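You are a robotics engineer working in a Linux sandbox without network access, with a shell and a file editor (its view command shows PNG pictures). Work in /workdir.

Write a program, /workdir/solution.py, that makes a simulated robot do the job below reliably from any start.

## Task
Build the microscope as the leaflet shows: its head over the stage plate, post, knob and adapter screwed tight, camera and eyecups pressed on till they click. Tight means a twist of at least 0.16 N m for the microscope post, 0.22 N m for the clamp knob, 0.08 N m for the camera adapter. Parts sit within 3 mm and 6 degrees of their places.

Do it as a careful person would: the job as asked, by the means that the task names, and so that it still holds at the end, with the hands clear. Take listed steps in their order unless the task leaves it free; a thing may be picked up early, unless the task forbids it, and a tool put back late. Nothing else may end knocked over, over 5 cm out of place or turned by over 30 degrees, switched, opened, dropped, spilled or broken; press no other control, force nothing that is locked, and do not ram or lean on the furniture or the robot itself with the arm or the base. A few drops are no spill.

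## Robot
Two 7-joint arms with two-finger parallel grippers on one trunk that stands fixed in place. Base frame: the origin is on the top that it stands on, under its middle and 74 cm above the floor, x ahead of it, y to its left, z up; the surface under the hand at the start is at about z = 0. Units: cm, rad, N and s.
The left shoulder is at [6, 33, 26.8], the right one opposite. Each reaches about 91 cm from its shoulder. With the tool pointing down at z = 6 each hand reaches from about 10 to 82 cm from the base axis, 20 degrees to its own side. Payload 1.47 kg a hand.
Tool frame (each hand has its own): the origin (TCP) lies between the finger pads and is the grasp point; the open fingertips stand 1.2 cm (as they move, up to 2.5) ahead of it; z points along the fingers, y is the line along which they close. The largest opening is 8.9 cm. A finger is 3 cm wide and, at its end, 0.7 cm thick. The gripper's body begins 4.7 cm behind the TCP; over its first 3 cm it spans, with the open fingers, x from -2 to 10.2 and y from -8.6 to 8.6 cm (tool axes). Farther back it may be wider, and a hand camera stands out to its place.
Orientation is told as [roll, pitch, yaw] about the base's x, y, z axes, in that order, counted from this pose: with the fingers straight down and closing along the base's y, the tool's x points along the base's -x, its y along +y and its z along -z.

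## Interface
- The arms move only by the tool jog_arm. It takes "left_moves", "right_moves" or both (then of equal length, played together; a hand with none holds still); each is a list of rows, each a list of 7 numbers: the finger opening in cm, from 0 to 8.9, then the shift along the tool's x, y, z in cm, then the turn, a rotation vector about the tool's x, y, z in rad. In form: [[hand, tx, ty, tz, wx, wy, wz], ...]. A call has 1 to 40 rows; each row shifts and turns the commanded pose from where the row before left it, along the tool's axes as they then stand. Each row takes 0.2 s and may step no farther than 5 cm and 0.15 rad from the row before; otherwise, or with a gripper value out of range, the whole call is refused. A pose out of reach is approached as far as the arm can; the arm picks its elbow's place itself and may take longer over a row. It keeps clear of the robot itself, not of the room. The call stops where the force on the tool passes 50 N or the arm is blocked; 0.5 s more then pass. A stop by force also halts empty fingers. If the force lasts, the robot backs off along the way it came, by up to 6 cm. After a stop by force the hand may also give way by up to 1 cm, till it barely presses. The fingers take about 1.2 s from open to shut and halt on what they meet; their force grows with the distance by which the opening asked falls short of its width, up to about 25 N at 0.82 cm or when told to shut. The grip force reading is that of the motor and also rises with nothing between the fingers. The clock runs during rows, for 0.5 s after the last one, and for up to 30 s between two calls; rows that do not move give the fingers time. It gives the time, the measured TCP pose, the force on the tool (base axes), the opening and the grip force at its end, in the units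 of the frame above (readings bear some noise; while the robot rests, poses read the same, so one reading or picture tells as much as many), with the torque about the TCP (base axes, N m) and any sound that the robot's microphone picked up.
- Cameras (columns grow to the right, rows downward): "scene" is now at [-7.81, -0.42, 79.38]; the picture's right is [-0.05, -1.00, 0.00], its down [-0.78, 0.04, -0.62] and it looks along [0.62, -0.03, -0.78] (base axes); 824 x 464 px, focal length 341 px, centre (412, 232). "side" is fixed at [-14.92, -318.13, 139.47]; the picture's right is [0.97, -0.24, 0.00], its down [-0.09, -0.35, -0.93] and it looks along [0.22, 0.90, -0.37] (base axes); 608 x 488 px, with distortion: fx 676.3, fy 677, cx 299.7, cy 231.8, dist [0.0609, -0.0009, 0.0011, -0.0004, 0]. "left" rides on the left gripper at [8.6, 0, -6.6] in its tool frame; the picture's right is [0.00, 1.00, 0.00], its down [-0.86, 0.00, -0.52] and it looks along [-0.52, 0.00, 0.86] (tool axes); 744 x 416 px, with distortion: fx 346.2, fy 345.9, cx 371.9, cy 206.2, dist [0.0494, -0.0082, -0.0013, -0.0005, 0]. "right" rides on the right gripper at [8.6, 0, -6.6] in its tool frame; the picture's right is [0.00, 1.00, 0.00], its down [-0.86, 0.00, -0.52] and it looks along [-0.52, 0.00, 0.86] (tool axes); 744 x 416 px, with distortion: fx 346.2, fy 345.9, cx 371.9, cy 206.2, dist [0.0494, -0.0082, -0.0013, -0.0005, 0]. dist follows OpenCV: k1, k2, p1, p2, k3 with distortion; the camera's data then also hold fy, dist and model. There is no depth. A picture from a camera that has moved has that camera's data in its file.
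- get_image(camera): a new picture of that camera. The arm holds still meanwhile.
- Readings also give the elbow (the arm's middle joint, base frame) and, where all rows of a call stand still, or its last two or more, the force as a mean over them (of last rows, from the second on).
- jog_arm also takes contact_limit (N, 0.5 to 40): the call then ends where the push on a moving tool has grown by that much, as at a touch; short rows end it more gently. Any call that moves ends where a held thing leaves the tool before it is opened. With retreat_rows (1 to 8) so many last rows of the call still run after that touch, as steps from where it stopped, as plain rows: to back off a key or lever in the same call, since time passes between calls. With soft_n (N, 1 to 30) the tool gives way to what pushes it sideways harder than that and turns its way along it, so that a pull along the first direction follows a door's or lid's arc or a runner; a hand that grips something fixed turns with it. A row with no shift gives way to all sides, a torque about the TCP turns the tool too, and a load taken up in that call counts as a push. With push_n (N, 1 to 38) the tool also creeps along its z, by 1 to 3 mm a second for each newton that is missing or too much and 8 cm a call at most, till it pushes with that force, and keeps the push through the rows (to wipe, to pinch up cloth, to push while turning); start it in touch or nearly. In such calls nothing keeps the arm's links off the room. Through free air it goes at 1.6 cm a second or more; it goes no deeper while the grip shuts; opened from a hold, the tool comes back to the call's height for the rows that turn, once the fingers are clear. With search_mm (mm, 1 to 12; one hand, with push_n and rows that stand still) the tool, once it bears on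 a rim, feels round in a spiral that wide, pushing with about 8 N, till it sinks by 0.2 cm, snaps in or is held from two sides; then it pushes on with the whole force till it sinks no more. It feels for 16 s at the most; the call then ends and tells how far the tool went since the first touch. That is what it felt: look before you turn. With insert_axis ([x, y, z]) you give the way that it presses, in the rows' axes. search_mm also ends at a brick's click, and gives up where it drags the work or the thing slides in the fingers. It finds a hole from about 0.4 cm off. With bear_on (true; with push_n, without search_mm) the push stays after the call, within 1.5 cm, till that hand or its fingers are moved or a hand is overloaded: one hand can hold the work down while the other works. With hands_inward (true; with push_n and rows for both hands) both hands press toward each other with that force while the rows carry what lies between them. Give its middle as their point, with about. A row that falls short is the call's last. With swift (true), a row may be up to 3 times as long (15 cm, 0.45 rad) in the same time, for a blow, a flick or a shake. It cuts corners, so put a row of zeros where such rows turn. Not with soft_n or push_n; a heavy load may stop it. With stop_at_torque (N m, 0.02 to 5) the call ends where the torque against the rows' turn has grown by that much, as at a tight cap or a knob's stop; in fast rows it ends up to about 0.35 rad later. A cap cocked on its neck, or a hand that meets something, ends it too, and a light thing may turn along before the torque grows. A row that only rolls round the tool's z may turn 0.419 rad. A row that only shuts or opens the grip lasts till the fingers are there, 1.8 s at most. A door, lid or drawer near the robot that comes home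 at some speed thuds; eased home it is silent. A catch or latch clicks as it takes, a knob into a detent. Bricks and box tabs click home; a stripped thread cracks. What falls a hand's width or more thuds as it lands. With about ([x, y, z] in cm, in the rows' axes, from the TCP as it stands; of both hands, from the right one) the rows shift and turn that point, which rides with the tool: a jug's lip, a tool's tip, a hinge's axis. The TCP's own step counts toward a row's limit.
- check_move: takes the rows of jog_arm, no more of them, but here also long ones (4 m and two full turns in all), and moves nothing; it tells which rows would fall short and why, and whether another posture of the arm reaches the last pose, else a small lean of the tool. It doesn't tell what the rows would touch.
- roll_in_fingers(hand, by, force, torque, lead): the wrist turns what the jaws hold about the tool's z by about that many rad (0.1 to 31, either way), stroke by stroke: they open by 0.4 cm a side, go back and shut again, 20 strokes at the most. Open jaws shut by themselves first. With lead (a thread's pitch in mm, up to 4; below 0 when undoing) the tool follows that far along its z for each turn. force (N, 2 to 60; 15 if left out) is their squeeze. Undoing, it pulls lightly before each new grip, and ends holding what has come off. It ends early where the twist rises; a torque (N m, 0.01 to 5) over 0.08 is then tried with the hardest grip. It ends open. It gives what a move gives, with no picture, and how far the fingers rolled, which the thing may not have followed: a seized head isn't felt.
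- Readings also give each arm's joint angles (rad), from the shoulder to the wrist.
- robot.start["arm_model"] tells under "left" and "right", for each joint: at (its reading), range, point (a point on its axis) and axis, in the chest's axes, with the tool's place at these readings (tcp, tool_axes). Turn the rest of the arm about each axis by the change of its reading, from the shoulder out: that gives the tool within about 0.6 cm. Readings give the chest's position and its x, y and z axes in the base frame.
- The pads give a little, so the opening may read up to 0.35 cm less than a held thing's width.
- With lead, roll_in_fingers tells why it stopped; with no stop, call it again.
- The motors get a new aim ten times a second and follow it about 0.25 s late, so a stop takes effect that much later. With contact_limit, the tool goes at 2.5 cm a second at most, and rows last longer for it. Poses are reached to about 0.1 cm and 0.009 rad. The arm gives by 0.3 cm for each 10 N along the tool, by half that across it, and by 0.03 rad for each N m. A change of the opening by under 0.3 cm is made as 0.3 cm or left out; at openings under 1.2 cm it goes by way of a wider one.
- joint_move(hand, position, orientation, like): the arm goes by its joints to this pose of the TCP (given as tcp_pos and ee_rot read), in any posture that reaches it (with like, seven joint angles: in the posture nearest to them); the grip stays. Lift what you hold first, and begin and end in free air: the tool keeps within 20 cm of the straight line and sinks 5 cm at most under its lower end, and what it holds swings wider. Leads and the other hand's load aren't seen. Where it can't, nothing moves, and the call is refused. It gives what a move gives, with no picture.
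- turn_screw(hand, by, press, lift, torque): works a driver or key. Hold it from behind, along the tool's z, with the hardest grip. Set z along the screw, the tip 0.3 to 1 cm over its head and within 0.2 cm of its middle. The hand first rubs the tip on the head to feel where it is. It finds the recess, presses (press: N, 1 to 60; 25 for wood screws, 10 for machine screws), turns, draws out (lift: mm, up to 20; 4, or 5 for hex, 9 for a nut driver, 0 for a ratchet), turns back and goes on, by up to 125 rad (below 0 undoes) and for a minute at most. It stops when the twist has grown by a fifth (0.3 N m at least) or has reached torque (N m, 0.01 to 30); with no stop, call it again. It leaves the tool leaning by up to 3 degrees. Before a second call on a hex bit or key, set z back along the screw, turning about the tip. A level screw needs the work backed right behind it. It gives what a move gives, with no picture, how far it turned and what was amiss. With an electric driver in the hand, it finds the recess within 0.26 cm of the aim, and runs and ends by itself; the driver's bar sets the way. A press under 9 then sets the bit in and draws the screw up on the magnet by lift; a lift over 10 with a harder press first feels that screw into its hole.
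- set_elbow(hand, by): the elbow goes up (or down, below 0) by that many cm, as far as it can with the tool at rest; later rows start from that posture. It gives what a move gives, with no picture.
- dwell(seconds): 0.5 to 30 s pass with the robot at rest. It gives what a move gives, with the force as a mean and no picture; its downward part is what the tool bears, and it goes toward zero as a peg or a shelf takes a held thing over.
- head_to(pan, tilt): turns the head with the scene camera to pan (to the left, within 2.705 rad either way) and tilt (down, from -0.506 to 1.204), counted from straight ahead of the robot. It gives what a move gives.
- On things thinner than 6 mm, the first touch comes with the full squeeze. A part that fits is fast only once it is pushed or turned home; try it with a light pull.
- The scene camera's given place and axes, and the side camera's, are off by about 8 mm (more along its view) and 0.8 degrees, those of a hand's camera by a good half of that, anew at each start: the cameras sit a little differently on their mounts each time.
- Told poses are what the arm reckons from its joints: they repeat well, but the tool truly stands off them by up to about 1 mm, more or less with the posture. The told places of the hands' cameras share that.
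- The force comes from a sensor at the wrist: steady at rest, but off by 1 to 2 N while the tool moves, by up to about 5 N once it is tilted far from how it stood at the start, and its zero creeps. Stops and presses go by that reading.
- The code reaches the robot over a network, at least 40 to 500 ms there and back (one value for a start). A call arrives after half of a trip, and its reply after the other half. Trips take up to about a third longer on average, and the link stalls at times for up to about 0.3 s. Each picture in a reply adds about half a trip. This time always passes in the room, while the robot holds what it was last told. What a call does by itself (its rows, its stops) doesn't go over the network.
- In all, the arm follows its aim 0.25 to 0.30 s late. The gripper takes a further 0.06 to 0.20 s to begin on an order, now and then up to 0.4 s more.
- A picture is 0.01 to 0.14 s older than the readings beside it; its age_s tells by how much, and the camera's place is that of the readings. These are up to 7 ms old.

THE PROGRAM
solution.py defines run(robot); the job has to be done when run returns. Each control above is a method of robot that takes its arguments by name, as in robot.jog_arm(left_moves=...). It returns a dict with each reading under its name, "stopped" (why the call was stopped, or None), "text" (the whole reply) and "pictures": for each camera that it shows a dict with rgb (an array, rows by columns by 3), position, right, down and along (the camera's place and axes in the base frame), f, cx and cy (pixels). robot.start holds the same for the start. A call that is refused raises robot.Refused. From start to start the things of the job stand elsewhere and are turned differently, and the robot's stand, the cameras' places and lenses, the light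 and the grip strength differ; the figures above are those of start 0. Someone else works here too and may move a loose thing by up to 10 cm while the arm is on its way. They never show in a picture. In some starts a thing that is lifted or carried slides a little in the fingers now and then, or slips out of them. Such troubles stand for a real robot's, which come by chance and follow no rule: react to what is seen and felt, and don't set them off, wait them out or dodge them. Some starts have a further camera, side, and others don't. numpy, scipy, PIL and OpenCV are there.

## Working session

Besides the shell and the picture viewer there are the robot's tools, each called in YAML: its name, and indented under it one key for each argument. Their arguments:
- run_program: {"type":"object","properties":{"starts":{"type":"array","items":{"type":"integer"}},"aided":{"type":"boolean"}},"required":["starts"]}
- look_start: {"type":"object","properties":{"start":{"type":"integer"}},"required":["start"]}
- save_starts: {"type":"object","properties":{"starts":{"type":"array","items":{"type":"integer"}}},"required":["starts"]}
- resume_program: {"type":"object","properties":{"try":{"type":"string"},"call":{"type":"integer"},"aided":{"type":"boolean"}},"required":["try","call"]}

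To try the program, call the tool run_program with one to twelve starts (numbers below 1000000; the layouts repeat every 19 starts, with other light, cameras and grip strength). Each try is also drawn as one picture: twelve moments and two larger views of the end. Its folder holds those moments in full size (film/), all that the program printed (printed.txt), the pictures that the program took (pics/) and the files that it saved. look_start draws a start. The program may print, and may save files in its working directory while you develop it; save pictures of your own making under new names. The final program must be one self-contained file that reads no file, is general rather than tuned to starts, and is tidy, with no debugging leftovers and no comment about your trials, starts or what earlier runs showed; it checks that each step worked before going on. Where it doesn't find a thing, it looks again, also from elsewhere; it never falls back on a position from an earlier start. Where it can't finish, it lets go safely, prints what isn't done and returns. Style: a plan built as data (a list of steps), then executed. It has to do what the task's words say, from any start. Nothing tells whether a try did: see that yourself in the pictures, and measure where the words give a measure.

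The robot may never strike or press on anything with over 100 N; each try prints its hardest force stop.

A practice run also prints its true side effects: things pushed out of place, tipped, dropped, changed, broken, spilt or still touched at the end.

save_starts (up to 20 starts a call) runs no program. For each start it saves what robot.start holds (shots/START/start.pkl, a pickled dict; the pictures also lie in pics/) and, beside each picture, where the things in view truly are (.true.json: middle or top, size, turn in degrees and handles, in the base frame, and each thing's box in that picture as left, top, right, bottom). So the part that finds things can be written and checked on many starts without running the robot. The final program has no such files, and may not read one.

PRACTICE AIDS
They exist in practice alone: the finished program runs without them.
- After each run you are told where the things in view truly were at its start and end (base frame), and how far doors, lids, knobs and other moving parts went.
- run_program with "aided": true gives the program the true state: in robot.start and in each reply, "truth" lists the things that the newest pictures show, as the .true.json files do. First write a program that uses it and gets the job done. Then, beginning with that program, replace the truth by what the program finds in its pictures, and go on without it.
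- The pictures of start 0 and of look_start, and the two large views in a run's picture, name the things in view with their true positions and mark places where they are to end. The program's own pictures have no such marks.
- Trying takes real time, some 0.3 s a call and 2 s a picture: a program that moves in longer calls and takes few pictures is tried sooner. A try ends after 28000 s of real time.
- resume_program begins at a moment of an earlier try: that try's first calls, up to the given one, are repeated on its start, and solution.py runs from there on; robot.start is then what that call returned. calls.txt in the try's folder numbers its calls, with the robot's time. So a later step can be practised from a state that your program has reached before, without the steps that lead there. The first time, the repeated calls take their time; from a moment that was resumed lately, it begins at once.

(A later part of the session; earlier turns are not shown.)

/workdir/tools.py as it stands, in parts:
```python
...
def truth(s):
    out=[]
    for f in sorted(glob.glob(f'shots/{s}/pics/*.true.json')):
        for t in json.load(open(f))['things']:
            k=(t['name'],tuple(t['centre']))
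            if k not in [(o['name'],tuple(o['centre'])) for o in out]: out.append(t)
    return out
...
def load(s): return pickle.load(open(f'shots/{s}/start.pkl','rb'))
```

```bash
cd /workdir && python3 - <<'E'
from tools import *
import os
for t in truth(148): print({k:v for k,v in t.items() if k not in('box','handles','foot_top_z')})
print(json.load(open('shots/148/pics/000_scene.true.json')).keys())
for s in (148,1001+ (148-1001)%19, 15):
    tr=truth(s); print(s,s%19,[(t['name'][-6:],t['centre'][:2]) for t in tr if any(k in t['name'] for k in('plate','lamp','leaflet','base','knob'))])
miss=[]
for s in range(1001,1020):
    n=[t['name'] for t in truth(s)]; miss.append((s,len(n),'microscope leaflet' in n))
print(miss)
E
sed -n 1,30p src/b_parts.py; grep -n "def find_leaflet" -A22 src/f_survey.py; cat dev/t28.py
```

```text
{'name': 'stage plate', 'centre': [24.8, 35.3, 0.4], 'size': [5.8, 5.8, 0.8], 'yaw': -130.0, 'tilt': 0}
{'name': 'spot lamp', 'centre': [65.4, -6.8, 0.8], 'size': [3.8, 1.8, 7.6], 'yaw': -157.0, 'tilt': 88}
{'name': 'spot lamp', 'centre': [28.3, -25.5, 0.8], 'size': [3.8, 1.8, 7.6], 'yaw': -26.0, 'tilt': 88}
{'name': 'spacer sleeve', 'centre': [52.0, -13.5, 6.2], 'size': [3.4, 3.2, 11.0], 'yaw': -1.0, 'tilt': 0}
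{'name': 'focus arm', 'centre': [40.9, -13.5, 3.7], 'size': [7.4, 13.6, 6.0], 'yaw': 90.0, 'tilt': 0}
{'name': 'microscope head', 'centre': [40.2, -24.2, 6.6], 'size': [9.6, 11.2, 11.8], 'yaw': 90.0, 'tilt': 0}
{'name': 'eyepiece', 'centre': [36.5, 21.5, 3.2], 'size': [3.1, 3.1, 5.0], 'yaw': 90.0, 'tilt': 0}
{'name': 'eyepiece', 'centre': [43.0, 21.5, 3.2], 'size': [3.1, 3.1, 5.0], 'yaw': 90.0, 'tilt': 0}
{'name': 'microscope post', 'centre': [46.3, 15.2, 2.4], 'size': [2.5, 2.5, 18.1], 'yaw': 90.0, 'tilt': 90}
{'name': 'clamp knob', 'centre': [38.7, 36.7, 1.0], 'size': [3.6, 3.6, 1.9], 'yaw': 136.0, 'tilt': 0}
{'name': 'eyecup', 'centre': [49.7, 21.5, 1.5], 'size': [3.5, 3.3, 1.5], 'yaw': 90.0, 'tilt': 0}
{'name': 'eyecup', 'centre': [56.5, 21.5, 1.5], 'size': [3.5, 3.3, 1.5], 'yaw': 90.0, 'tilt': 0}
{'name': 'camera adapter', 'centre': [61.9, 27.2, 2.4], 'size': [3.4, 3.4, 3.8], 'yaw': -56.0, 'tilt': 22}
{'name': 'microscope camera', 'centre': [64.1, 17.6, 1.9], 'size': [4.0, 4.0, 3.8], 'yaw': -9.0, 'tilt': 0}
{'name': 'microscope base', 'centre': [46.5, 2.0, 2.2], 'size': [17.0, 22.0, 3.0], 'yaw': 90.0, 'tilt': 0}
{'name': 'work tray', 'centre': [46.5, 2.0, 1.1], 'size': [64.0, 29.0, 2.1], 'yaw': 90.0, 'tilt': 0}
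dict_keys(['time_s', 'things'])
148 15 [(' plate', [24.8, 35.3]), ('t lamp', [65.4, -6.8]), ('t lamp', [28.3, -25.5]), ('p knob', [38.7, 36.7]), ('e base', [46.5, 2.0])]
1003 15 [(' plate', [24.8, 35.3]), ('t lamp', [65.4, -6.8]), ('t lamp', [28.3, -25.5]), ('p knob', [38.7, 36.6]), ('eaflet', [19.0, 6.7]), ('e base', [46.5, 2.0])]
15 15 [(' plate', [24.8, 35.3]), ('t lamp', [65.4, -6.8]), ('t lamp', [28.3, -25.5]), ('p knob', [38.7, 36.7]), ('e base', [46.5, 2.0])]
[(1001, 16, False), (1002, 16, False), (1003, 16, True), (1004, 16, False), (1005, 16, True), (1006, 16, True), (1007, 16, True), (1008, 16, True), (1009, 16, False), (1010, 16, True), (1011, 16, True), (1012, 16, False), (1013, 16, True), (1014, 16, False), (1015, 16, False), (1016, 16, True), (1017, 16, True), (1018, 16, False), (1019, 16, False)]

# ---------------------------------------------------------------- the kit

MAT_TOP, MAT_HALF = 0.7, np.array([14.5, 32.0])
GRAZE = 0.12  # the mat counts as this much thinner, so that fingertips may come down on it
BASE_TOP, STUD_X, STAGE_X, SOCKET_Y = 1.6, -7.8, 0.6, 6.4
BRIDGE = pose((3.37, 0, 7.36), spin(Y * PI / 4))
TUBE_Y, TUBE_END = 3.1, 4.87
HOLDERS = ((10.6, -21.5), (10.6, -26.8))
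EASEL_FACE = pose((9.2, 0, 0), spin(-Y * 0.47))


def socket(x, y, z):
    return [block('black', (x - a, x + a), (y - b, y + b), (z, z + 1.4)) for a, b in ((0.75, 1.02), (1.02, 0.75))]


# Each model stands on its own z = 0, the way up that it has in the finished microscope.
MODELS = {
    'mat': [block('green', (-14.5, 14.5), (-32, 32), (0, MAT_TOP - GRAZE), 1.0)],
    'fixtures': [*(s for x, y in HOLDERS for s in socket(x, y, MAT_TOP)),
                 *(block('black', (x - 0.45, x + 0.45), (11.3, 15.0), (MAT_TOP, 1.15)) for x in (-6.0, 6.1)),
                 *(block('black', (x - 0.45, x + 0.45), (y, y + 0.5), (MAT_TOP, 1.9))
                   for x in (-6.0, 6.1) for y in (11.3, 14.5))],
    'leaflet': [block('white', (-0.2, 0), (-21, 21), (0, 29.7), T=EASEL_FACE)],
    'base': [block('white', (-11, 11), (-8.5, 8.5), (0, BASE_TOP), 2.25),
             rod('metal', (STUD_X, 0, BASE_TOP), (STUD_X, 0, BASE_TOP + 1.15), 0.45),
             rod('white', (STAGE_X, 0, BASE_TOP), (STAGE_X, 0, BASE_TOP + 0.3), 3.45, 3.05),
             *socket(STAGE_X, SOCKET_Y, BASE_TOP), *socket(STAGE_X, -SOCKET_Y, BASE_TOP)],
    'stage plate': [rod('black', 0, 0.8, 2.9)],
    'lamp': [block('black', (-0.585, 0.585), (-0.585, 0.585), (0, 3.4)),
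256:def find_leaflet(views, mat):
257-    """How well the easel is seen at its likeliest place behind the mat, and its pose there."""
258-    chart = Chart(views, (5, -55), (mat[0, 3] - 5, 50), 0.6)
259-    behind = chart.grid[..., 0] < mat[0, 3] - 23.5
260-    fits = [fit(views, MODELS['leaflet'], T, freedom_on_ground('leaflet', T, 3, 0.01, 0.001, 0.1), (), (20, 10, 5, 2))
261-            for _, T in chart.seek(MODELS['leaflet'], np.arange(-0.5, 0.51, 0.035), 4, 3, behind)]
262-    return max(fits, key=lambda f: f[1])[::-1]
# Monte Carlo: planning for fallen parts.  usage: t28.py seed0 seed1 [kind]
from env import *
from t8 import world
import time
def centre_of(kind):
    volumes = [s.half[2] * (np.prod(s.half[:2]) - np.prod(s.half[:2] - s.wall) * bool(s.wall)) for s in MODELS[kind]]
    return np.average([s.T[:3, 3] for s in MODELS[kind]], 0, volumes)
def settle_on(bench,th):
    mid=th.middle(); lo=mid[:2]-13; g=np.stack(np.meshgrid(np.arange(130)*.2,np.arange(130)*.2,indexing='ij'),-1)+lo
    S=[s for s in bench.solids([th]) if s.T[2,3]-(np.abs(s.T[2,:3])@s.half)<4]
    d=first_hit(S,np.r_[mid[:2],1e4],unit(np.c_[g.reshape(-1,2)-mid[:2],np.full(130*130,-1e4)]))[0]
    H=np.where(np.isfinite(d),1e4-d,0).reshape(130,130); H=np.where(np.abs(H-0.58)<.03,0.7,H)
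    balls=model_balls(th.kind); c=centre_of(th.kind); T=th.T
    tips=np.array([(a,b,0) for a in range(-3,4) for b in range(-3,4)])
    for step in (0.03,)*25+(0.008,)*3:
        m=pose(apply(T,c)); P=np.array([m@turned(step*v)@inverse(m)@T for v in tips]); p=carried(balls,P)
        ij=np.clip(((p[...,:2]-lo)/.2+.5).astype(int),0,129)
        lifts=(H[ij[...,0],ij[...,1]]-p[...,2]+balls[:,3]).max(1)+1e-4*np.abs(tips).sum(1)
        T=shifted(P[lifts.argmin()],Z*lifts.min())
        if lifts.argmin()==24 and step>0.01: pass
    return T
def scene(seed,kind=None):
    rng=np.random.default_rng(seed); steps=[s for s in PLAN if isinstance(s,Step)]
    while True:
        lay=int(rng.integers(19))
        if os.path.exists(f'dev/world{lay}.pkl'): break
    bench=world(lay); bench.built={'base':bench.one('base')}
    k=rng.choice([i for i,s in enumerate(steps) if kind in (None,s.kind)])
    for s in steps[:k]:
        th=bench.loose(s.kind)[0]; th.T=bench.seat_of(s); th.built=True; bench.built[s.name]=th
    step=steps[k]; th=bench.loose(step.kind)[0]; home=th.middle()[:2]; seat=bench.seat_of(step)[:2,3]
    for _ in range(200):
        xy=home+rng.uniform(0,1)*(seat-home)+rng.normal(0,3,2)
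        T=pose((*xy,0))@turned(Z*rng.uniform(0,2*PI))@(Rotation.random(random_state=rng).as_matrix() is not None and resting(th.kind,Rotation.random(random_state=rng).as_matrix()) if rng.random()<0.7 else usual_rests(th.kind)[0])
        th.T=T; th.T=settle_on(bench,th)
        if th.kind in (*ENDS_ALIKE,'lamp','post') and th.T[2,2]<-0.7:
            if th.kind in('lamp','post'): continue
            h=hull_points(th.kind)[:,2].max(); th.T=th.T@pose(h*Z,spin(X*PI))
        low=apply(th.T,hull_points(th.kind)); 
        if (low[:,2]-bench.ground(low[:,:2])).min()<0.25 and bench.load_room(th.kind,th.T[None],[th])[0]>-0.25: break
    return lay,bench,step,th
if __name__=='__main__':
  for seed in range(int(sys.argv[1]),int(sys.argv[2])):
    lay,bench,step,th=scene(seed,sys.argv[3] if len(sys.argv)>3 else None); t0=time.time()
    line=f'{seed} L{lay} {step.name} {apply(inverse(bench.one("mat").T),th.middle()).round(1)} up {th.T[2,:3].round(1)}: '; goal=bench.seat_of(step)
    for k in range(7):
        w=next_leg(bench,[th],goal,goal[:3,2]*step.lead,step.join=='screw')
        if not np.isfinite(w.cost): line+='FAIL'; break
        if w.cost<0: line+=f'[{w.thing.kind}]'
        line+=f"{w.hand.side[0].upper()}{'s' if w.grip.cost>=SPARE_COST else ''}{w.cost:.0f}"
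        if w.T is goal: break
        w.thing.T=w.T; line+='^' if w.in_seat else '>'
        if not w.in_seat and w.T[2,2]<0.99: w.thing.T=settle_on(bench,w.thing)
        elif not w.in_seat: w.thing.T=pose((*w.T[:2,3],float(bench.ground(w.T[:2,3]))),w.T[:3,:3])
    else: line+='LOOP'
    print(line,'%.0fs'%(time.time()-t0),flush=True)
```

```bash
cd /workdir && ls && wc -l src/*
```

```text
build.py
dev
pics
runs
shots
solution.py
src
start0
tools.py
   210 src/a_geometry.py
    99 src/b_parts.py
   292 src/c_vision.py
   295 src/d_arms.py
   201 src/e_bench.py
   262 src/f_survey.py
   354 src/g_grips.py
    59 src/h_plan.py
   314 src/i_lookout.py
   444 src/j_job.py
  2530 total
```

```bash
cd /workdir && cat src/e_bench.py
```

```text
# ---------------------------------------------------------------- the bench and ways across it

WALL_FROM_MAT = 58.0
TRAVEL_ROOM, LEAST_ROOM = 2.0, 1.05
AMPLE_ROOM = (TRAVEL_ROOM, TRAVEL_ROOM, 4.5, 4.5)  # for the other arm, the links, the gripper and the load
SWIVEL = np.array([0.6, 0, -0.6, 0, 0, 0, 0])
DETOURS = tuple(product((2, 12), (-14, 14), (3, 14)))


class Bench:
    """What is known to stand on the bench and around it, and where the hands can go."""

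    def __init__(self, hands):
        self.hands, self.things, self.room, self.unseen = hands, [], [], []
        self.built = {}

    def set_room(self, mat):
        """The bench top, the head camera's mast, and the wall with its switch box to the left of the mat."""
        self.room = [block('white', (-30, 120), (-120, 120), (-20, 0)), block('black', (-25, 1), (-5, 5), (0, 90)),
                     block('white', (-110, 100), (WALL_FROM_MAT, 90), (0, 120), T=mat),
                     block('white', (-27, 25), (WALL_FROM_MAT - 5, 90), (36, 70), T=mat)]

    def all(self, kind):
        return [thing for thing in self.things if thing.kind == kind]

    def one(self, kind):
        return self.all(kind)[0]

    def loose(self, kind=None):
        parts = [thing for thing in self.things if thing.kind in GRIPS and not thing.built]
        return [part for part in parts if kind in (None, part.kind)]

    def seat_of(self, step):
        return self.built[step.host].T @ step.seat

    def riders(self, name):
        """A built part and all that sits on it."""
        return [self.built[name], *(thing for step in PLAN if isinstance(step, Step) and step.host == name
                                    and step.name in self.built for thing in self.riders(step.name))]

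    def other(self, hand):
        return self.hands[self.hands[0] is hand]

    def solids(self, but=()):
        loads = [hand.load for hand in self.hands]
        return [s for thing in self.things if thing not in but and thing not in loads for s in thing.solids()]

    def ground(self, xy):
        """The height of what a small thing would rest on at xy: the bench, the mat or the base."""
        points, height = np.concatenate([xy, np.zeros_like(xy[..., :1])], -1), 0.0
        for kind, half, top in (('mat', MAT_HALF, MAT_TOP), ('base', (11, 8.5), MAT_TOP + BASE_TOP)):
            for thing in self.all(kind):
                height = np.where((np.abs(apply(inverse(thing.T), points)[..., :2]) < half).all(-1), top, height)
        return height

    def gripper_room(self, tools, opening, but=(), enough=3.0):
        balls = gripper_balls(opening)
        return clearance([*self.solids(but), *self.room, *self.unseen], carried(balls, tools), balls[:, 3], enough)

    def load_room(self, kind, poses, but=()):
        balls = model_balls(kind)
        return clearance([*self.solids(but), *self.room, *self.unseen], carried(balls, poses), balls[:, 3], 5.0)

    def arm_room(self, hand, joints, extra=()):
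        """How clear the links are of the room, of their own pedestal and of things, beyond a margin."""
        arm = hand.arm
        moving, bulk = arm.links > 0, arm.bulk(joints)
        solids = [*self.solids(), *self.room, *self.unseen, *extra]
        room = clearance(solids, bulk[:, moving], arm.balls[moving, 3], 6.0)
        pedestal = rod('white', arm.points[1] * (1, 1, 0), arm.points[1] + 4 * Z, 9.0)
        balls = gripper_balls(WIDE_OPEN)
        own = clearance([pedestal, *extra], carried(balls, arm.tools(joints)), balls[:, 3], 6.0)
        return np.minimum(room, own) - ARM_ROOM

    def mutual_room(self, hand, joints):
        """How clear this arm is of the other one, beyond a margin."""
        other, balls = self.other(hand), gripper_balls(WIDE_OPEN)
        balls = np.vstack([balls[balls[:, 3] >= 1], [(0, y, 0, 2.5) for y in (-4, 0, 4)]])
        mine, theirs = (np.concatenate([h.arm.bulk(q), carried(balls, h.arm.tools(q))], 1)
                        for h, q in ((hand, joints), (other, other.joints)))
        radii = np.r_[hand.arm.balls[:, 3], balls[:, 3]]
        gaps = np.linalg.norm(mine[:, :, None] - theirs[0], axis=-1) - radii[:, None] - radii
        return gaps.min((1, 2)) - 3.0

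    def travel_room(self, hand, joints):
        """For each posture: how clear the arm is of the other one, and how clear its links, gripper and load are."""
        tools = hand.arm.tools(joints)
        gripper = self.gripper_room(tools, hand.width, enough=5.0)
        load = self.load_room(hand.load.kind, tools @ inverse(hand.grip)) if hand.load else gripper
        return np.c_[self.mutual_room(hand, joints), self.arm_room(hand, joints) + 1, gripper, load]

    def route(self, hand, goal, room, gain, detours=()):
        """Postures through which the joints can go straight to the posture `goal` with so much room.

        Where an end is tight, that room must grow by `gain` for each cm away from it.
        """
        start, arm = hand.joints, hand.arm
        ends = np.array([start, goal])
        tools = arm.tools(ends)
        lifts = [(0, 0, 8), (0, 0, 16), (-6, 0, 14), (-10, 0, 24), (0, 0, 26), *detours]
        raised, reached = arm.solve(np.array([shifted(T, lift) for T in tools for lift in lifts]),
                                    np.repeat(ends, len(lifts), 0))
        high = [[share * start[0] + (1 - share) * goal[0], -0.1, 0, 1.7, 0, 1.5, roll]
                for share in (0, 0.5, 1) for roll in (start[6], goal[6])]
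        nodes = np.vstack([ends, raised[reached], high])
        end_room = np.minimum(self.travel_room(hand, ends) - 0.3, room)
        cost = np.linalg.norm((nodes[:, None] - nodes) * (1.5, 1.5, 1, 1.2, 0.6, 0.6, 0.3), axis=-1) + 0.3
        passed = set()

        def passable(i, j):
            count = 3 + int(np.abs((nodes[j] - nodes[i]) * (2, 2, 1, 1.5, 1, 1, 0.5)).sum() / 0.06)
            postures = np.linspace(nodes[i], nodes[j], count)
            away = np.linalg.norm(arm.tools(postures)[:, None, :3, 3] - tools[:, :3, 3], axis=-1)
            wanted = np.minimum((end_room + gain * np.maximum(away[..., None] - 1, 0)).min(1), room)
            return (self.travel_room(hand, postures) >= wanted).all()

        while True:
            lengths, previous = shortest_path(np.where(np.isfinite(cost), cost, 0), indices=0, return_predecessors=True)
            if not np.isfinite(lengths[1]):
                return None
            path = [1]
            while path[0]:
                path.insert(0, previous[path[0]])
            for i, j in zip(path, path[1:]):
                if (i, j) not in passed and not passable(i, j):
                    cost[i, j] = cost[j, i] = np.inf
                    break
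                passed.add((i, j))
            else:
                return nodes[path]

    def travel(self, hand, goal):
        """Takes a hand to the posture `goal`; False, with no move, where there is no way."""
        if self.mutual_room(hand, goal)[0] < 0:
            return False
        wishes = ((AMPLE_ROOM, 0.25), (TRAVEL_ROOM, 0.25), (TRAVEL_ROOM, 0.03), (LEAST_ROOM, 0.03),
                  (LEAST_ROOM, 0.03, DETOURS))
        routes = (self.route(hand, goal, *wish) for wish in wishes)
        route = next((route for route in routes if route is not None), None)
        if route is None:
            return False
        for a, b in zip(route, route[1:]):
            hops = math.ceil(np.abs((b - a) * (1, 1, 1, 1, 0.8, 0.8, 0.4)).max() / 0.65 - 0.02)
            for posture in np.linspace(a, b, hops + 1)[1:]:
                hand.swing_to(posture)
        return True

    def postures(self, hand, tools, seeds=None):
        """Joint angles for each tool pose and how awkward they are; inf where the arm can't take the pose.

        Without seeds, the elbow leans inward where that gives a cramped arm more room.
        """
        q, reached = hand.arm.solve(tools, seeds)
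        room = self.arm_room(hand, q, self.other(hand).berth)
        cost = (ramp(room, 3, 0) + 2 * ramp(q[:, 3], 1.1, 0.55) + 3 * ramp(np.abs(q[:, 5]), 0.6, 0.15)
                + 2 * ramp(np.abs(q[:, [4, 6]]), 2.3, 3.0).sum(1) + 0.3 * np.abs(q[:, 4]) + 0.1 * np.abs(q[:, 6]))
        cost = np.where(reached & (room > 0), cost, np.inf)
        cramped = np.flatnonzero(reached & (room < 1.0) & (q[:, 0] < 0.5))
        if seeds is None and len(cramped):
            leaning, other_cost = self.postures(hand, tools[cramped], q[cramped] + SWIVEL)
            better = other_cost < cost[cramped]
            q[cramped[better]], cost[cramped[better]] = leaning[better], other_cost[better]
        return q, cost

    def go_to_any(self, hand, tools, costs=0.0):
        """Takes a hand to the handiest of several tool poses; returns its index, or None if none can be reached."""
        tools = np.asarray(tools)
        joints, cost = self.postures(hand, tools)
        room = self.travel_room(hand, joints).min(1)
        cost = cost + costs + 0.25 * np.abs(joints - hand.joints).sum(1) + 8 * ramp(room, TRAVEL_ROOM, LEAST_ROOM)
        cost[room < LEAST_ROOM] = np.inf
        for index in np.argsort(cost)[:6]:
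            if np.isfinite(cost[index]) and self.travel(hand, joints[index]):
                return index
        return None

    def park(self, hand):
        """Takes a hand up and as far out to its own side as there is room."""
        side = min(42.0, self.one('mat').T[1, 3] + 38) if hand.outward > 0 else 50.0
        places = np.array([(33, side, 42), (38, side - 4, 46), (30, side - 9, 48), (30, 29, 48), (30, 24, 48)])
        tools = [pose(place * (1, hand.outward, 1), spin(Z * yaw) @ TOOL_DOWN)
                 for place in places for yaw in np.arange(8) * PI / 4]
        if self.go_to_any(hand, tools, np.repeat([0, 2, 4, 6, 8], 8)) is None:
            raise NoWay(f'the {hand.side} hand finds no way aside')
        hand.berth = hand.arm.berth(hand.joints)

    def give_way_to(self, hand):
        """Parks the other hand; if this one hinders that, it is parked first."""
        try:
            self.park(self.other(hand))
        except NoWay:
            self.park(hand)
            self.park(self.other(hand))


def vantage(target, distance, heading, dip):
    """The tool pose from which the hand's camera looks at a target along a heading, dipped below the level."""
    along = spin(Z * heading) @ spin(Y * dip) @ X
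    right = spin(Z * heading) @ Y
    return pose(target - distance * along, np.c_[right, np.cross(along, right), along]) @ inverse(CAMERA_MOUNT)
```

```bash
cd /workdir && cat src/g_grips.py
```

```text
# ---------------------------------------------------------------- grips

SPREADS = (1.4, 0.8)
APPROACH = 7.0
LIFT = 5.0
REGRIP_COST, SPARE_COST = 2.5, 6.0
SLACK = 0.4  # a part may be let go this far over the ground, where the fingers come down first
GIVE = {'eyecup': 1.0}  # rubber is squeezed by only so much; crushed flat, it jumps away as it springs back
LAMP_BEAM = unit((0.63, 0, -0.77))


@dataclass(frozen=True, eq=False)
class Grip:
    """The tool's pose in a part's frame, the part's width there, and how little the grip is liked.

    `roll` is the turn about the part's own axis that the closing fingers will take out.
    """
    T: np.ndarray
    width: float
    cost: float
    roll: float = 0.0

    @property
    def closed(self):
        return Grip(turned(-Z * self.roll) @ self.T, self.width, self.cost)

    @property
    def axial(self):
        return self.T[2, 2] < -0.999


def pinch(width, lean, corner, x, z, cost=0.0, frame=np.eye(4)):
    """The two grips, camera ahead and behind, whose fingers lean from the z axis of a frame in the part by `lean`.

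    They close along the frame's y. The point of the fingertips' edge that is `corner` off its middle (above 0: the
    upper side) lies at x and z.
    """
    T = frame @ pose((x, 0, z), spin(Y * lean) @ TOOL_DOWN) @ pose((-corner, 0, -fingertip(width)))
    return [Grip(T @ turned(Z * flip), width, cost) for flip in (0, PI)]


def round_grips(width, tip, low, leans, liked=0.0):
    """Grips on a round part from straight above, tips at height `tip`, and leaning, their low corner at `low`."""
    return [pinch(width, 0, 0, 0, tip, liked)[0],
            *(grip for lean in leans
              for grip in pinch(width, lean, -1.5, max(0.25, 1.4 - 1.7 * lean), low, 0.3 + lean))]


def lamp_grips():
    """From above on the head and slanted on the foot, for the socket; the others free a lamp from a tight place."""
    grips = pinch(1.8, 0, 0, 1.9, 5.2, 1.0)
    for side in (turned(Z * PI / 2), turned(-Z * PI / 2)):
        for lean, z in ((0.5, 2.5), (0.65, 2.8), (0.8, 3.1), (0.95, 3.3)):
            grips += pinch(1.17, lean, 1.5, -0.42, z, 1.5 * abs(lean - 0.8), side)
        for x, shallow in ((-0.42, 1.0), (-0.15, 2.0), (0.18, 4.0)):
            for lean, corner, z, cost in ((1.0, 1.5, 1.6, 1), (1.3, 1.5, 3.3, 0), (1.3, 1.5, 1.8, 1),
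                                          (PI / 2, 0, 2.1, 0), (PI / 2, 0, 3.3, 0.5), (PI / 2, 0, 0.3, 1),
                                          (1.85, -1.5, 0.6, 0), (1.85, -1.5, 1.9, 0.5),
                                          (2.2, -1.5, 0.9, 0.5), (2.2, -1.5, 2.2, 1)):
                grips += pinch(1.17, lean, corner, x, z, shallow + cost, side)
        for lean, corner, z in ((1.2, 1.5, 7.0), (PI / 2, 0, 6.0), (1.95, -1.5, 5.0)):
            grips += pinch(3.35, lean, corner, -0.45, z, 4.0, pose(X * 1.42) @ side)
    for lean, z in ((0.8, 3.1), (1.1, 3.3), (1.4, 3.3)):
        grips += pinch(1.17, lean, 1.5, -0.42, z, 3.0, turned(Z * PI))
    for up in (Y, -Y):
        head = pose((1.61, 0, 6.66), np.c_[np.cross(LAMP_BEAM, up), LAMP_BEAM, up])
        for outward in (0, 0.7):
            for z, cost in ((-0.55, 3.0), (-0.3, 5.0)):
                grips += pinch(2.58, 0, 0, outward * up[1], z, cost, head)
    return grips


def focus_arm_grips():
    """Across the focus knobs, from the collar to the block's front, across the block's top, and across the collar."""
    grips = pinch(3.8, 0, 0, 3.25, 5.05, 3.0)
    for lean in (0, -0.3, 0.3, -0.6, 0.6):
        sin, cos, cost = math.sin(lean), math.cos(lean), 2 * abs(lean)
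        grips += pinch(7.26, lean, 0, 3.25 - 1.5 * sin, 3.3 - 1.5 * cos, cost)
        grips += pinch(6.82, lean, 0, -1.3 * sin, 4.3 - 1.3 * cos, 1.0 + cost, pose(X * 1.45, spin(Z * PI / 2)))
    return grips + pinch(3.94, 0, 0, -0.3, 3.0, 3.0) + pinch(3.94, -0.5, 0, 0.1, 3.3, 3.0)


GRIPS = {
    'stage plate': [pinch(5.8, 0, 0, 0, 0.38)[0], *pinch(5.8, 0.2, -1.5, 1.2, 0.12, 2.0)],
    'lamp': lamp_grips(),
    'post': [pinch(2.49, 0, 0, 0, 13.6)[0],
             *(grip for lean in (0.75, 0.9, 1.05, 1.2) for deep, cost in ((1.4, 0), (1.05, 1.0))
               for grip in pinch(2.49, lean, 1.5, -deep, 10.5, cost + abs(lean - 0.9)))],
    'sleeve': [pinch(3.34, 0, 0, 0, 8.0, 1.0)[0],
               *(grip for lean in (0.65, 0.8, 1.0, 1.2)
                 for grip in pinch(3.34, lean, 0, -1.3 * math.sin(lean), 8.6 - 1.3 * math.cos(lean), lean))],
    'focus arm': focus_arm_grips(),
    'knob': round_grips(3.56, 0.4, 0.15, (0.25, 0.5, 0.8)),
    'head': [grip for lean in (0, -0.25, -0.5) for grip in pinch(5.8, lean, 0, -0.6, 5.4, 2 * abs(lean))],
    'adapter': round_grips(3.4, 0.6, 0.3, (0.25, 0.5, 0.8)),
    'camera': round_grips(3.94, 0.7, 0.4, (0.25, 0.5, 0.8)),
    'eyepiece': round_grips(3.08, 2.1, 2.0, (0.5, 0.65, 0.8, 0.95, 1.1), 1.0),
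    'eyecup': [pinch(3.44, 0, 0, 0, 0.2, 1.0)[0],
               *(grip for lean in (0.5, 0.65, 0.8, 0.95, 1.1)
                 for grip in pinch(3.44, lean, -1.5, 0, 0.15, 0.3 + lean))],
}


# Where else the fingers can close on a part: its width, a point between the pads, the way they close, and the roll.
SITES = {
    'stage plate': [(5.8, 0.4 * Z, Y, 0)],
    'lamp': [*((1.17 * (math.cos(roll) + abs(math.sin(roll))), z * Z, spin(Z * roll) @ way, roll)
               for z in (0.8, 2.6) for way in (X, Y) for roll in (-0.56, -0.28, 0, 0.28, 0.56)),
             *((1.76, (1.95, 0, 6.25), spin(LAMP_BEAM * k * PI / 6) @ Y, 0) for k in range(6))],
    'post': [(2.49, z * Z, Y, 0) for z in (5.0, 8.4, 12.0)],
    'sleeve': [(3.34, z * Z, Y, 0) for z in (3.0, 5.5, 8.0)],
    'focus arm': [(7.26, (3.25, 0, 3.3), Y, 0), (6.85, (1.45, 0, 4.0), X, 0), (6.0, (2.8, 0, 3.0), Z, 0),
                  (3.94, (0, 0, 3.0), Y, 0), (6.78, (8.42, 0, 0.9), Y, 0)],
    'knob': [(3.56, 0.9 * Z, Y, 0)],
    'head': [*((5.8, (x, 0, z), Y, 0) for x in (-1.8, 0.3) for z in (5.3, 7.5)),
             (5.02, 2 * Z, X, 0), (5.02, 2 * Z, Y, 0),
             *((3.6, apply(BRIDGE, y * Y), BRIDGE[:3, 0], 0) for y in (-3.2, 3.2))],
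    'adapter': [(3.4, 1.45 * Z, Y, 0)],
    'camera': [(3.94, 1.85 * Z, Y, 0)],
    'eyepiece': [(3.08, 3.0 * Z, Y, 0)],
    'eyecup': [(3.44, 0.74 * Z, Y, 0)],
}


def alike(kind, T):
    """The poses in which a part looks the same as at T."""
    return np.array([T @ turned(Z * yaw) for yaw in (np.arange(24) * PI / 12 if kind in ROUND else [0.0])])


def backed(tools, distance):
    return tools @ pose((0, 0, -distance))


@cache
def spare_grips(kind):
    """Grips from all sides, for a part that lies awkwardly."""
    found = []
    for width, at, closing, roll in SITES[kind]:
        grips = []
        for lean, flip, x in product(np.arange(16) * PI / 8, (0, PI), (-1, 0, 1)):
            site = pose(at, swing(Y, closing) @ spin(Y * lean) @ spin(Z * flip))
            cost = SPARE_COST + abs(x) + 3 * abs(roll)
            grips += [Grip(site @ pose((x, 0, depth - fingertip(width))), width, cost + shallow, roll)
                      for depth, shallow in ((0.3, 3.0), (0.8, 1.0), (1.5, 0.0))]
        tools, balls = np.array([grip.T for grip in grips]), gripper_balls(width)
        room = np.min([clearance(MODELS[kind], carried(balls, backed(tools, distance)), balls[:, 3], 0.0)
                       for distance in (0, 1.5, 3)], 0)
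        found += [grip for grip, free in zip(grips, room > -0.08) if free]
    return found


@dataclass
class Access:
    """For each of several tool poses: its cost, the opening to come and go with, and the postures short of it."""
    cost: np.ndarray
    opening: np.ndarray
    open_joints: np.ndarray
    shut_joints: np.ndarray


def access(bench, hands, tools, width, lead, but):
    """How each hand gets at tool poses: with open fingers along the tool, and with a part along the vector `lead`."""
    def least_room(poses, opening):
        return bench.gripper_room(np.concatenate(poses), opening, but).reshape(len(poses), -1).min(0)

    openings = np.minimum(width + np.array(SPREADS), WIDE_OPEN)
    index = np.flatnonzero(tools[:, 2, 2] < 0.1)
    index = index[least_room([tools[index]], width) > -0.06] if len(index) else index
    opening = np.zeros(len(tools))
    results = [Access(np.full(len(tools), np.inf), opening, *np.zeros((2, len(tools), 7))) for _ in hands]
    if len(index):
        near = tools[index]
        opened = np.array([least_room([backed(near, d) for d in (0, 1, 2.2, 4, APPROACH)], o) for o in openings])
        stops = np.linspace(0 * lead, lead, 3 + int(np.linalg.norm(lead) / 2.5))
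        shut = least_room([shifted(near, stop) for stop in stops], width)
        ends = np.minimum(least_room([backed(near, APPROACH)], openings[0]), least_room([shifted(near, lead)], width))
        squeeze = np.where(opened > 0.03, 1.5 * ramp(opened, 0.8, 0.03) + np.array([[0], [0.7]]), np.inf)
        tight = squeeze.min(0) + 2 * ramp(shut, 0.1, -0.06) + ramp(ends, 2, 0.7)
        opening[index] = openings[squeeze.argmin(0)]
        free = np.isfinite(tight) & (shut > -0.06) & (ends > 0.7)
        index, tight = index[free], tight[free]
    for hand, result in zip(hands, results) if len(index) else ():
        joints, cost = bench.postures(hand, tools[index])
        result.open_joints[index], open_cost = bench.postures(hand, backed(tools[index], APPROACH), joints)
        result.shut_joints[index], shut_cost = bench.postures(hand, shifted(tools[index], lead), joints)
        result.cost[index] = tight + np.max([cost, open_cost, shut_cost], 0)
    return results


def grip_costs(bench, kind, poses, lead, grips, but):
    """The cost of holding a part at each of the poses, as an array over grips, hands and poses."""
    variants = np.concatenate([alike(kind, T) for T in poses])
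    costs, widths = np.zeros((len(grips), 2, len(poses))), np.array([grip.width for grip in grips])
    for width in np.unique(widths):
        same = np.flatnonzero(widths == width)
        results = access(bench, bench.hands, np.concatenate([variants @ grips[i].T for i in same]), width, lead, but)
        for h, result in enumerate(results):
            costs[same, h] = result.cost.reshape(len(same), len(poses), -1).min(-1)
    return costs + np.array([grip.cost / 2 for grip in grips])[:, None, None]


def free_poses(bench, thing, rest, spot_count=12):
    """Poses on level ground, with room around them, at which a part can be put down; and how cramped each is."""
    kind, mat, base = thing.kind, bench.one('mat'), bench.one('base')
    solids = bench.solids([thing, mat, base]) + base.solids()[1:]
    spots = apply(mat.T, [(x, y, 0) for x in np.arange(-16.5, 13, 1.5) for y in np.arange(-45, 46, 1.5)])[:, :2]
    around = spots[:, None] + 2.9 * np.array([(1, 1), (1, -1), (-1, 1), (-1, -1)])
    spots = np.c_[spots, bench.ground(spots)][np.ptp(bench.ground(around), axis=1) == 0]
    room = clearance(solids, (spots + 0.3 * Z)[:, None], np.zeros(1), 9.0)
    worth, poses = np.where(room > 3, room - 0.08 * np.linalg.norm(spots[:, :2] - (50, 0), axis=1), -np.inf), []
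    for stop in thing.stops[1:]:  # a part that keeps being put down is tried elsewhere
        worth[np.linalg.norm(spots - Thing(kind, stop).middle(), axis=1) < 5] = -np.inf
    while spot_count and np.isfinite(worth).any():
        spot, spot_count = spots[worth.argmax()], spot_count - 1
        worth[np.linalg.norm(spots - spot, axis=1) < 6] = -np.inf
        poses += [pose(spot) @ turned(Z * yaw) @ rest
                  for yaw in ([0.0] if kind in ROUND and abs(rest[2, 2]) > 0.99 else np.arange(12) * PI / 6)]
    poses, balls = np.reshape(poses, (-1, 4, 4)), model_balls(kind)
    footprints = carried(balls, poses)[..., :2]
    heights = np.concatenate([bench.ground(footprints + 0.9 * np.array(d)) for d in ((1, 1), (-1, -1))], 1)
    room = clearance(solids, carried(balls, poses), balls[:, 3], 5.0)
    fits = (np.ptp(heights, axis=1) == 0) & (room > 0.9)
    return poses[fits], 2 * ramp(room[fits], 5, 0.9)


@dataclass
class Leg:
    """A leg of a part's way: the hand and grip that take it, and the pose that it is brought to, in a seat or free."""
    cost: float
    thing: Thing
    hand: Hand = None
    grip: Grip = None
    T: np.ndarray = None
    in_seat: bool = False


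def way_out(thing):
    """The straight way on which a part is lifted from where it is."""
    return thing.T[:3, 2] * (thing.sunk + 1.5) if thing.sunk else LIFT * Z


def taking_costs(bench, thing, but=(), spare=False):
    """The cost of taking a part from where it is, as an array over its usual or its spare grips, and hands."""
    grips = spare_grips(thing.kind) if spare else GRIPS[thing.kind]
    failures = np.array([[thing.failed.count((hand, grip)) for hand in bench.hands] for grip in grips])
    return grip_costs(bench, thing.kind, [thing.T], way_out(thing), grips, [thing, *but])[..., 0] + failures ** 2


def best_leg(bench, thing, costs, poses, seat_count):
    """The leg of least cost, from an array over the usual grips, hands and poses; the first poses are in the seat."""
    grip, hand, index = np.unravel_index(costs.argmin(), costs.shape)
    return Leg(costs.min(), thing, bench.hands[hand], GRIPS[thing.kind][grip], poses[index], index < seat_count)


def fit_for(kind, rest, grips, taking):
    """The indices of the few grips with which each hand can best both take a part and put it down at a rest."""
    tools = alike(kind, rest) @ np.array([grip.closed.T for grip in grips])[:, None]

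    def stays_clear(index):
        balls = gripper_balls(grips[index].width + SPREADS[-1])
        return (carried(balls, tools[index])[..., 2] - balls[:, 3]).min(1).max() > 0

    return sorted({index for costs in taking.T + 12 * ramp(tools[..., 2, 2].min(1), -0.7, 0)
                   for index in islice(filter(stays_clear, np.argsort(costs)[:np.isfinite(costs).sum()]), 4)})


def legs_aside(bench, thing, grips, taking):
    """Legs that put a part down at a free place, lying as usefully as the grips allow; the best first."""
    for rest in useful_rests(thing):
        rest = shifted(rest, SLACK * Z)
        used = fit_for(thing.kind, rest, grips, taking)
        poses, cramped = free_poses(bench, thing, rest) if used else ((), ())
        if len(poses):
            there = grip_costs(bench, thing.kind, poses, LIFT * Z, [grips[i].closed for i in used], [thing])
            costs = taking[used, :, None] + there + cramped + REGRIP_COST
            for i, hand, index in zip(*np.unravel_index(np.argsort(costs, None)[:8], costs.shape)):
                if np.isfinite(costs[i, hand, index]):
                    yield Leg(costs[i, hand, index], thing, bench.hands[hand], grips[used[i]], poses[index])


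def leg_aside(bench, thing, spare=False):
    grips = spare_grips(thing.kind) if spare else GRIPS[thing.kind]
    return next(legs_aside(bench, thing, grips, taking_costs(bench, thing, spare=spare)), Leg(np.inf, thing))


def leg_to_a_stop(bench, thing, leaving, seat_stops):
    """The first leg of the best way to the seat on which a part is put down for new grips.

    `leaving` holds the cost of each usual grip and hand at the seat.
    """
    grips, taking, rest = GRIPS[thing.kind], taking_costs(bench, thing), useful_rests(thing)[0]
    poses, cramped = free_poses(bench, thing, rest)
    poses, cramped = [*seat_stops, *poses], np.r_[np.ones(len(seat_stops)), cramped] + REGRIP_COST
    if not np.isfinite(taking).any() or not poses:
        return Leg(np.inf, thing)
    liked = [i for i, grip in enumerate(grips) if grip.cost <= 1 and grip.T[2, 2] < -0.5]
    used = sorted({*fit_for(thing.kind, rest, grips, taking), *liked})
    there = np.full((*taking.shape, len(poses)), np.inf)
    there[used] = grip_costs(bench, thing.kind, poses, LIFT * Z, [grips[i] for i in used], [thing])
    exits = leaving
    for _ in range(3):
        onward = there + cramped + (there + exits[..., None]).min((0, 1))
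        exits = np.minimum(leaving, onward.min(-1))
    return best_leg(bench, thing, taking[..., None] + onward, poses, len(seat_stops))


def leg_to_hold(bench, things, axial):
    """The best hand and grip for holding one of the things where it is."""
    legs = []
    for thing in things:
        costs = taking_costs(bench, thing)
        costs[[axial and not grip.axial for grip in GRIPS[thing.kind]]] = np.inf
        legs.append(best_leg(bench, thing, costs[..., None], [thing.T], 1))
    return min(legs, key=lambda leg: leg.cost)


def leg_to_make_room(bench, things, spare=False):
    """The best leg that moves a loose part out of the fingers' way to the things; its cost is net of the gain."""
    hindered = min(20.0, *(taking_costs(bench, thing, spare=spare).min() for thing in things))
    legs = [Leg(np.inf, things[0])]
    for thing in things if hindered > 5 else ():
        for other in bench.loose():
            if other is not thing and np.linalg.norm(other.middle() - thing.middle()) < 17:
                gain = hindered - taking_costs(bench, thing, [other], spare).min()
                if gain > 3:
                    legs.append(leg_aside(bench, other))
                    legs[-1].cost -= gain + REGRIP_COST
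    return min(legs, key=lambda leg: leg.cost)


def next_leg(bench, things, goal, lead, axial):
    """The next leg in bringing one of the things to a seat; with `axial`, the last grip must lie along its axis.

    The more awkward the plain ways are, the more kinds of way are weighed.
    """
    def best():
        return min(legs, key=lambda leg: leg.cost)

    kind = things[0].kind
    leaving = grip_costs(bench, kind, [goal], lead, GRIPS[kind], things)[..., 0]
    leaving[[axial and not grip.axial for grip in GRIPS[kind]]] = np.inf
    legs = [best_leg(bench, thing, (taking_costs(bench, thing) + leaving)[..., None], [goal], 1) for thing in things]
    if best().cost > 7:
        clearing = leg_to_make_room(bench, things)
        if clearing.cost < 0:
            return clearing
        seat_stops = [goal @ turned(Z * k * PI / 2) for k in (1, 2, 3) if kind == 'lamp']
        legs += [leg_to_a_stop(bench, thing, leaving, seat_stops) for thing in things]
    if best().cost > 18 and np.isfinite(leaving).any():
        legs += [leg_aside(bench, thing, spare=True) for thing in things]
        for leg in legs[-len(things):]:
            leg.cost += leaving.min() + 2 * REGRIP_COST
    return best() if best().cost < np.inf else leg_to_make_room(bench, things, spare=True)
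```

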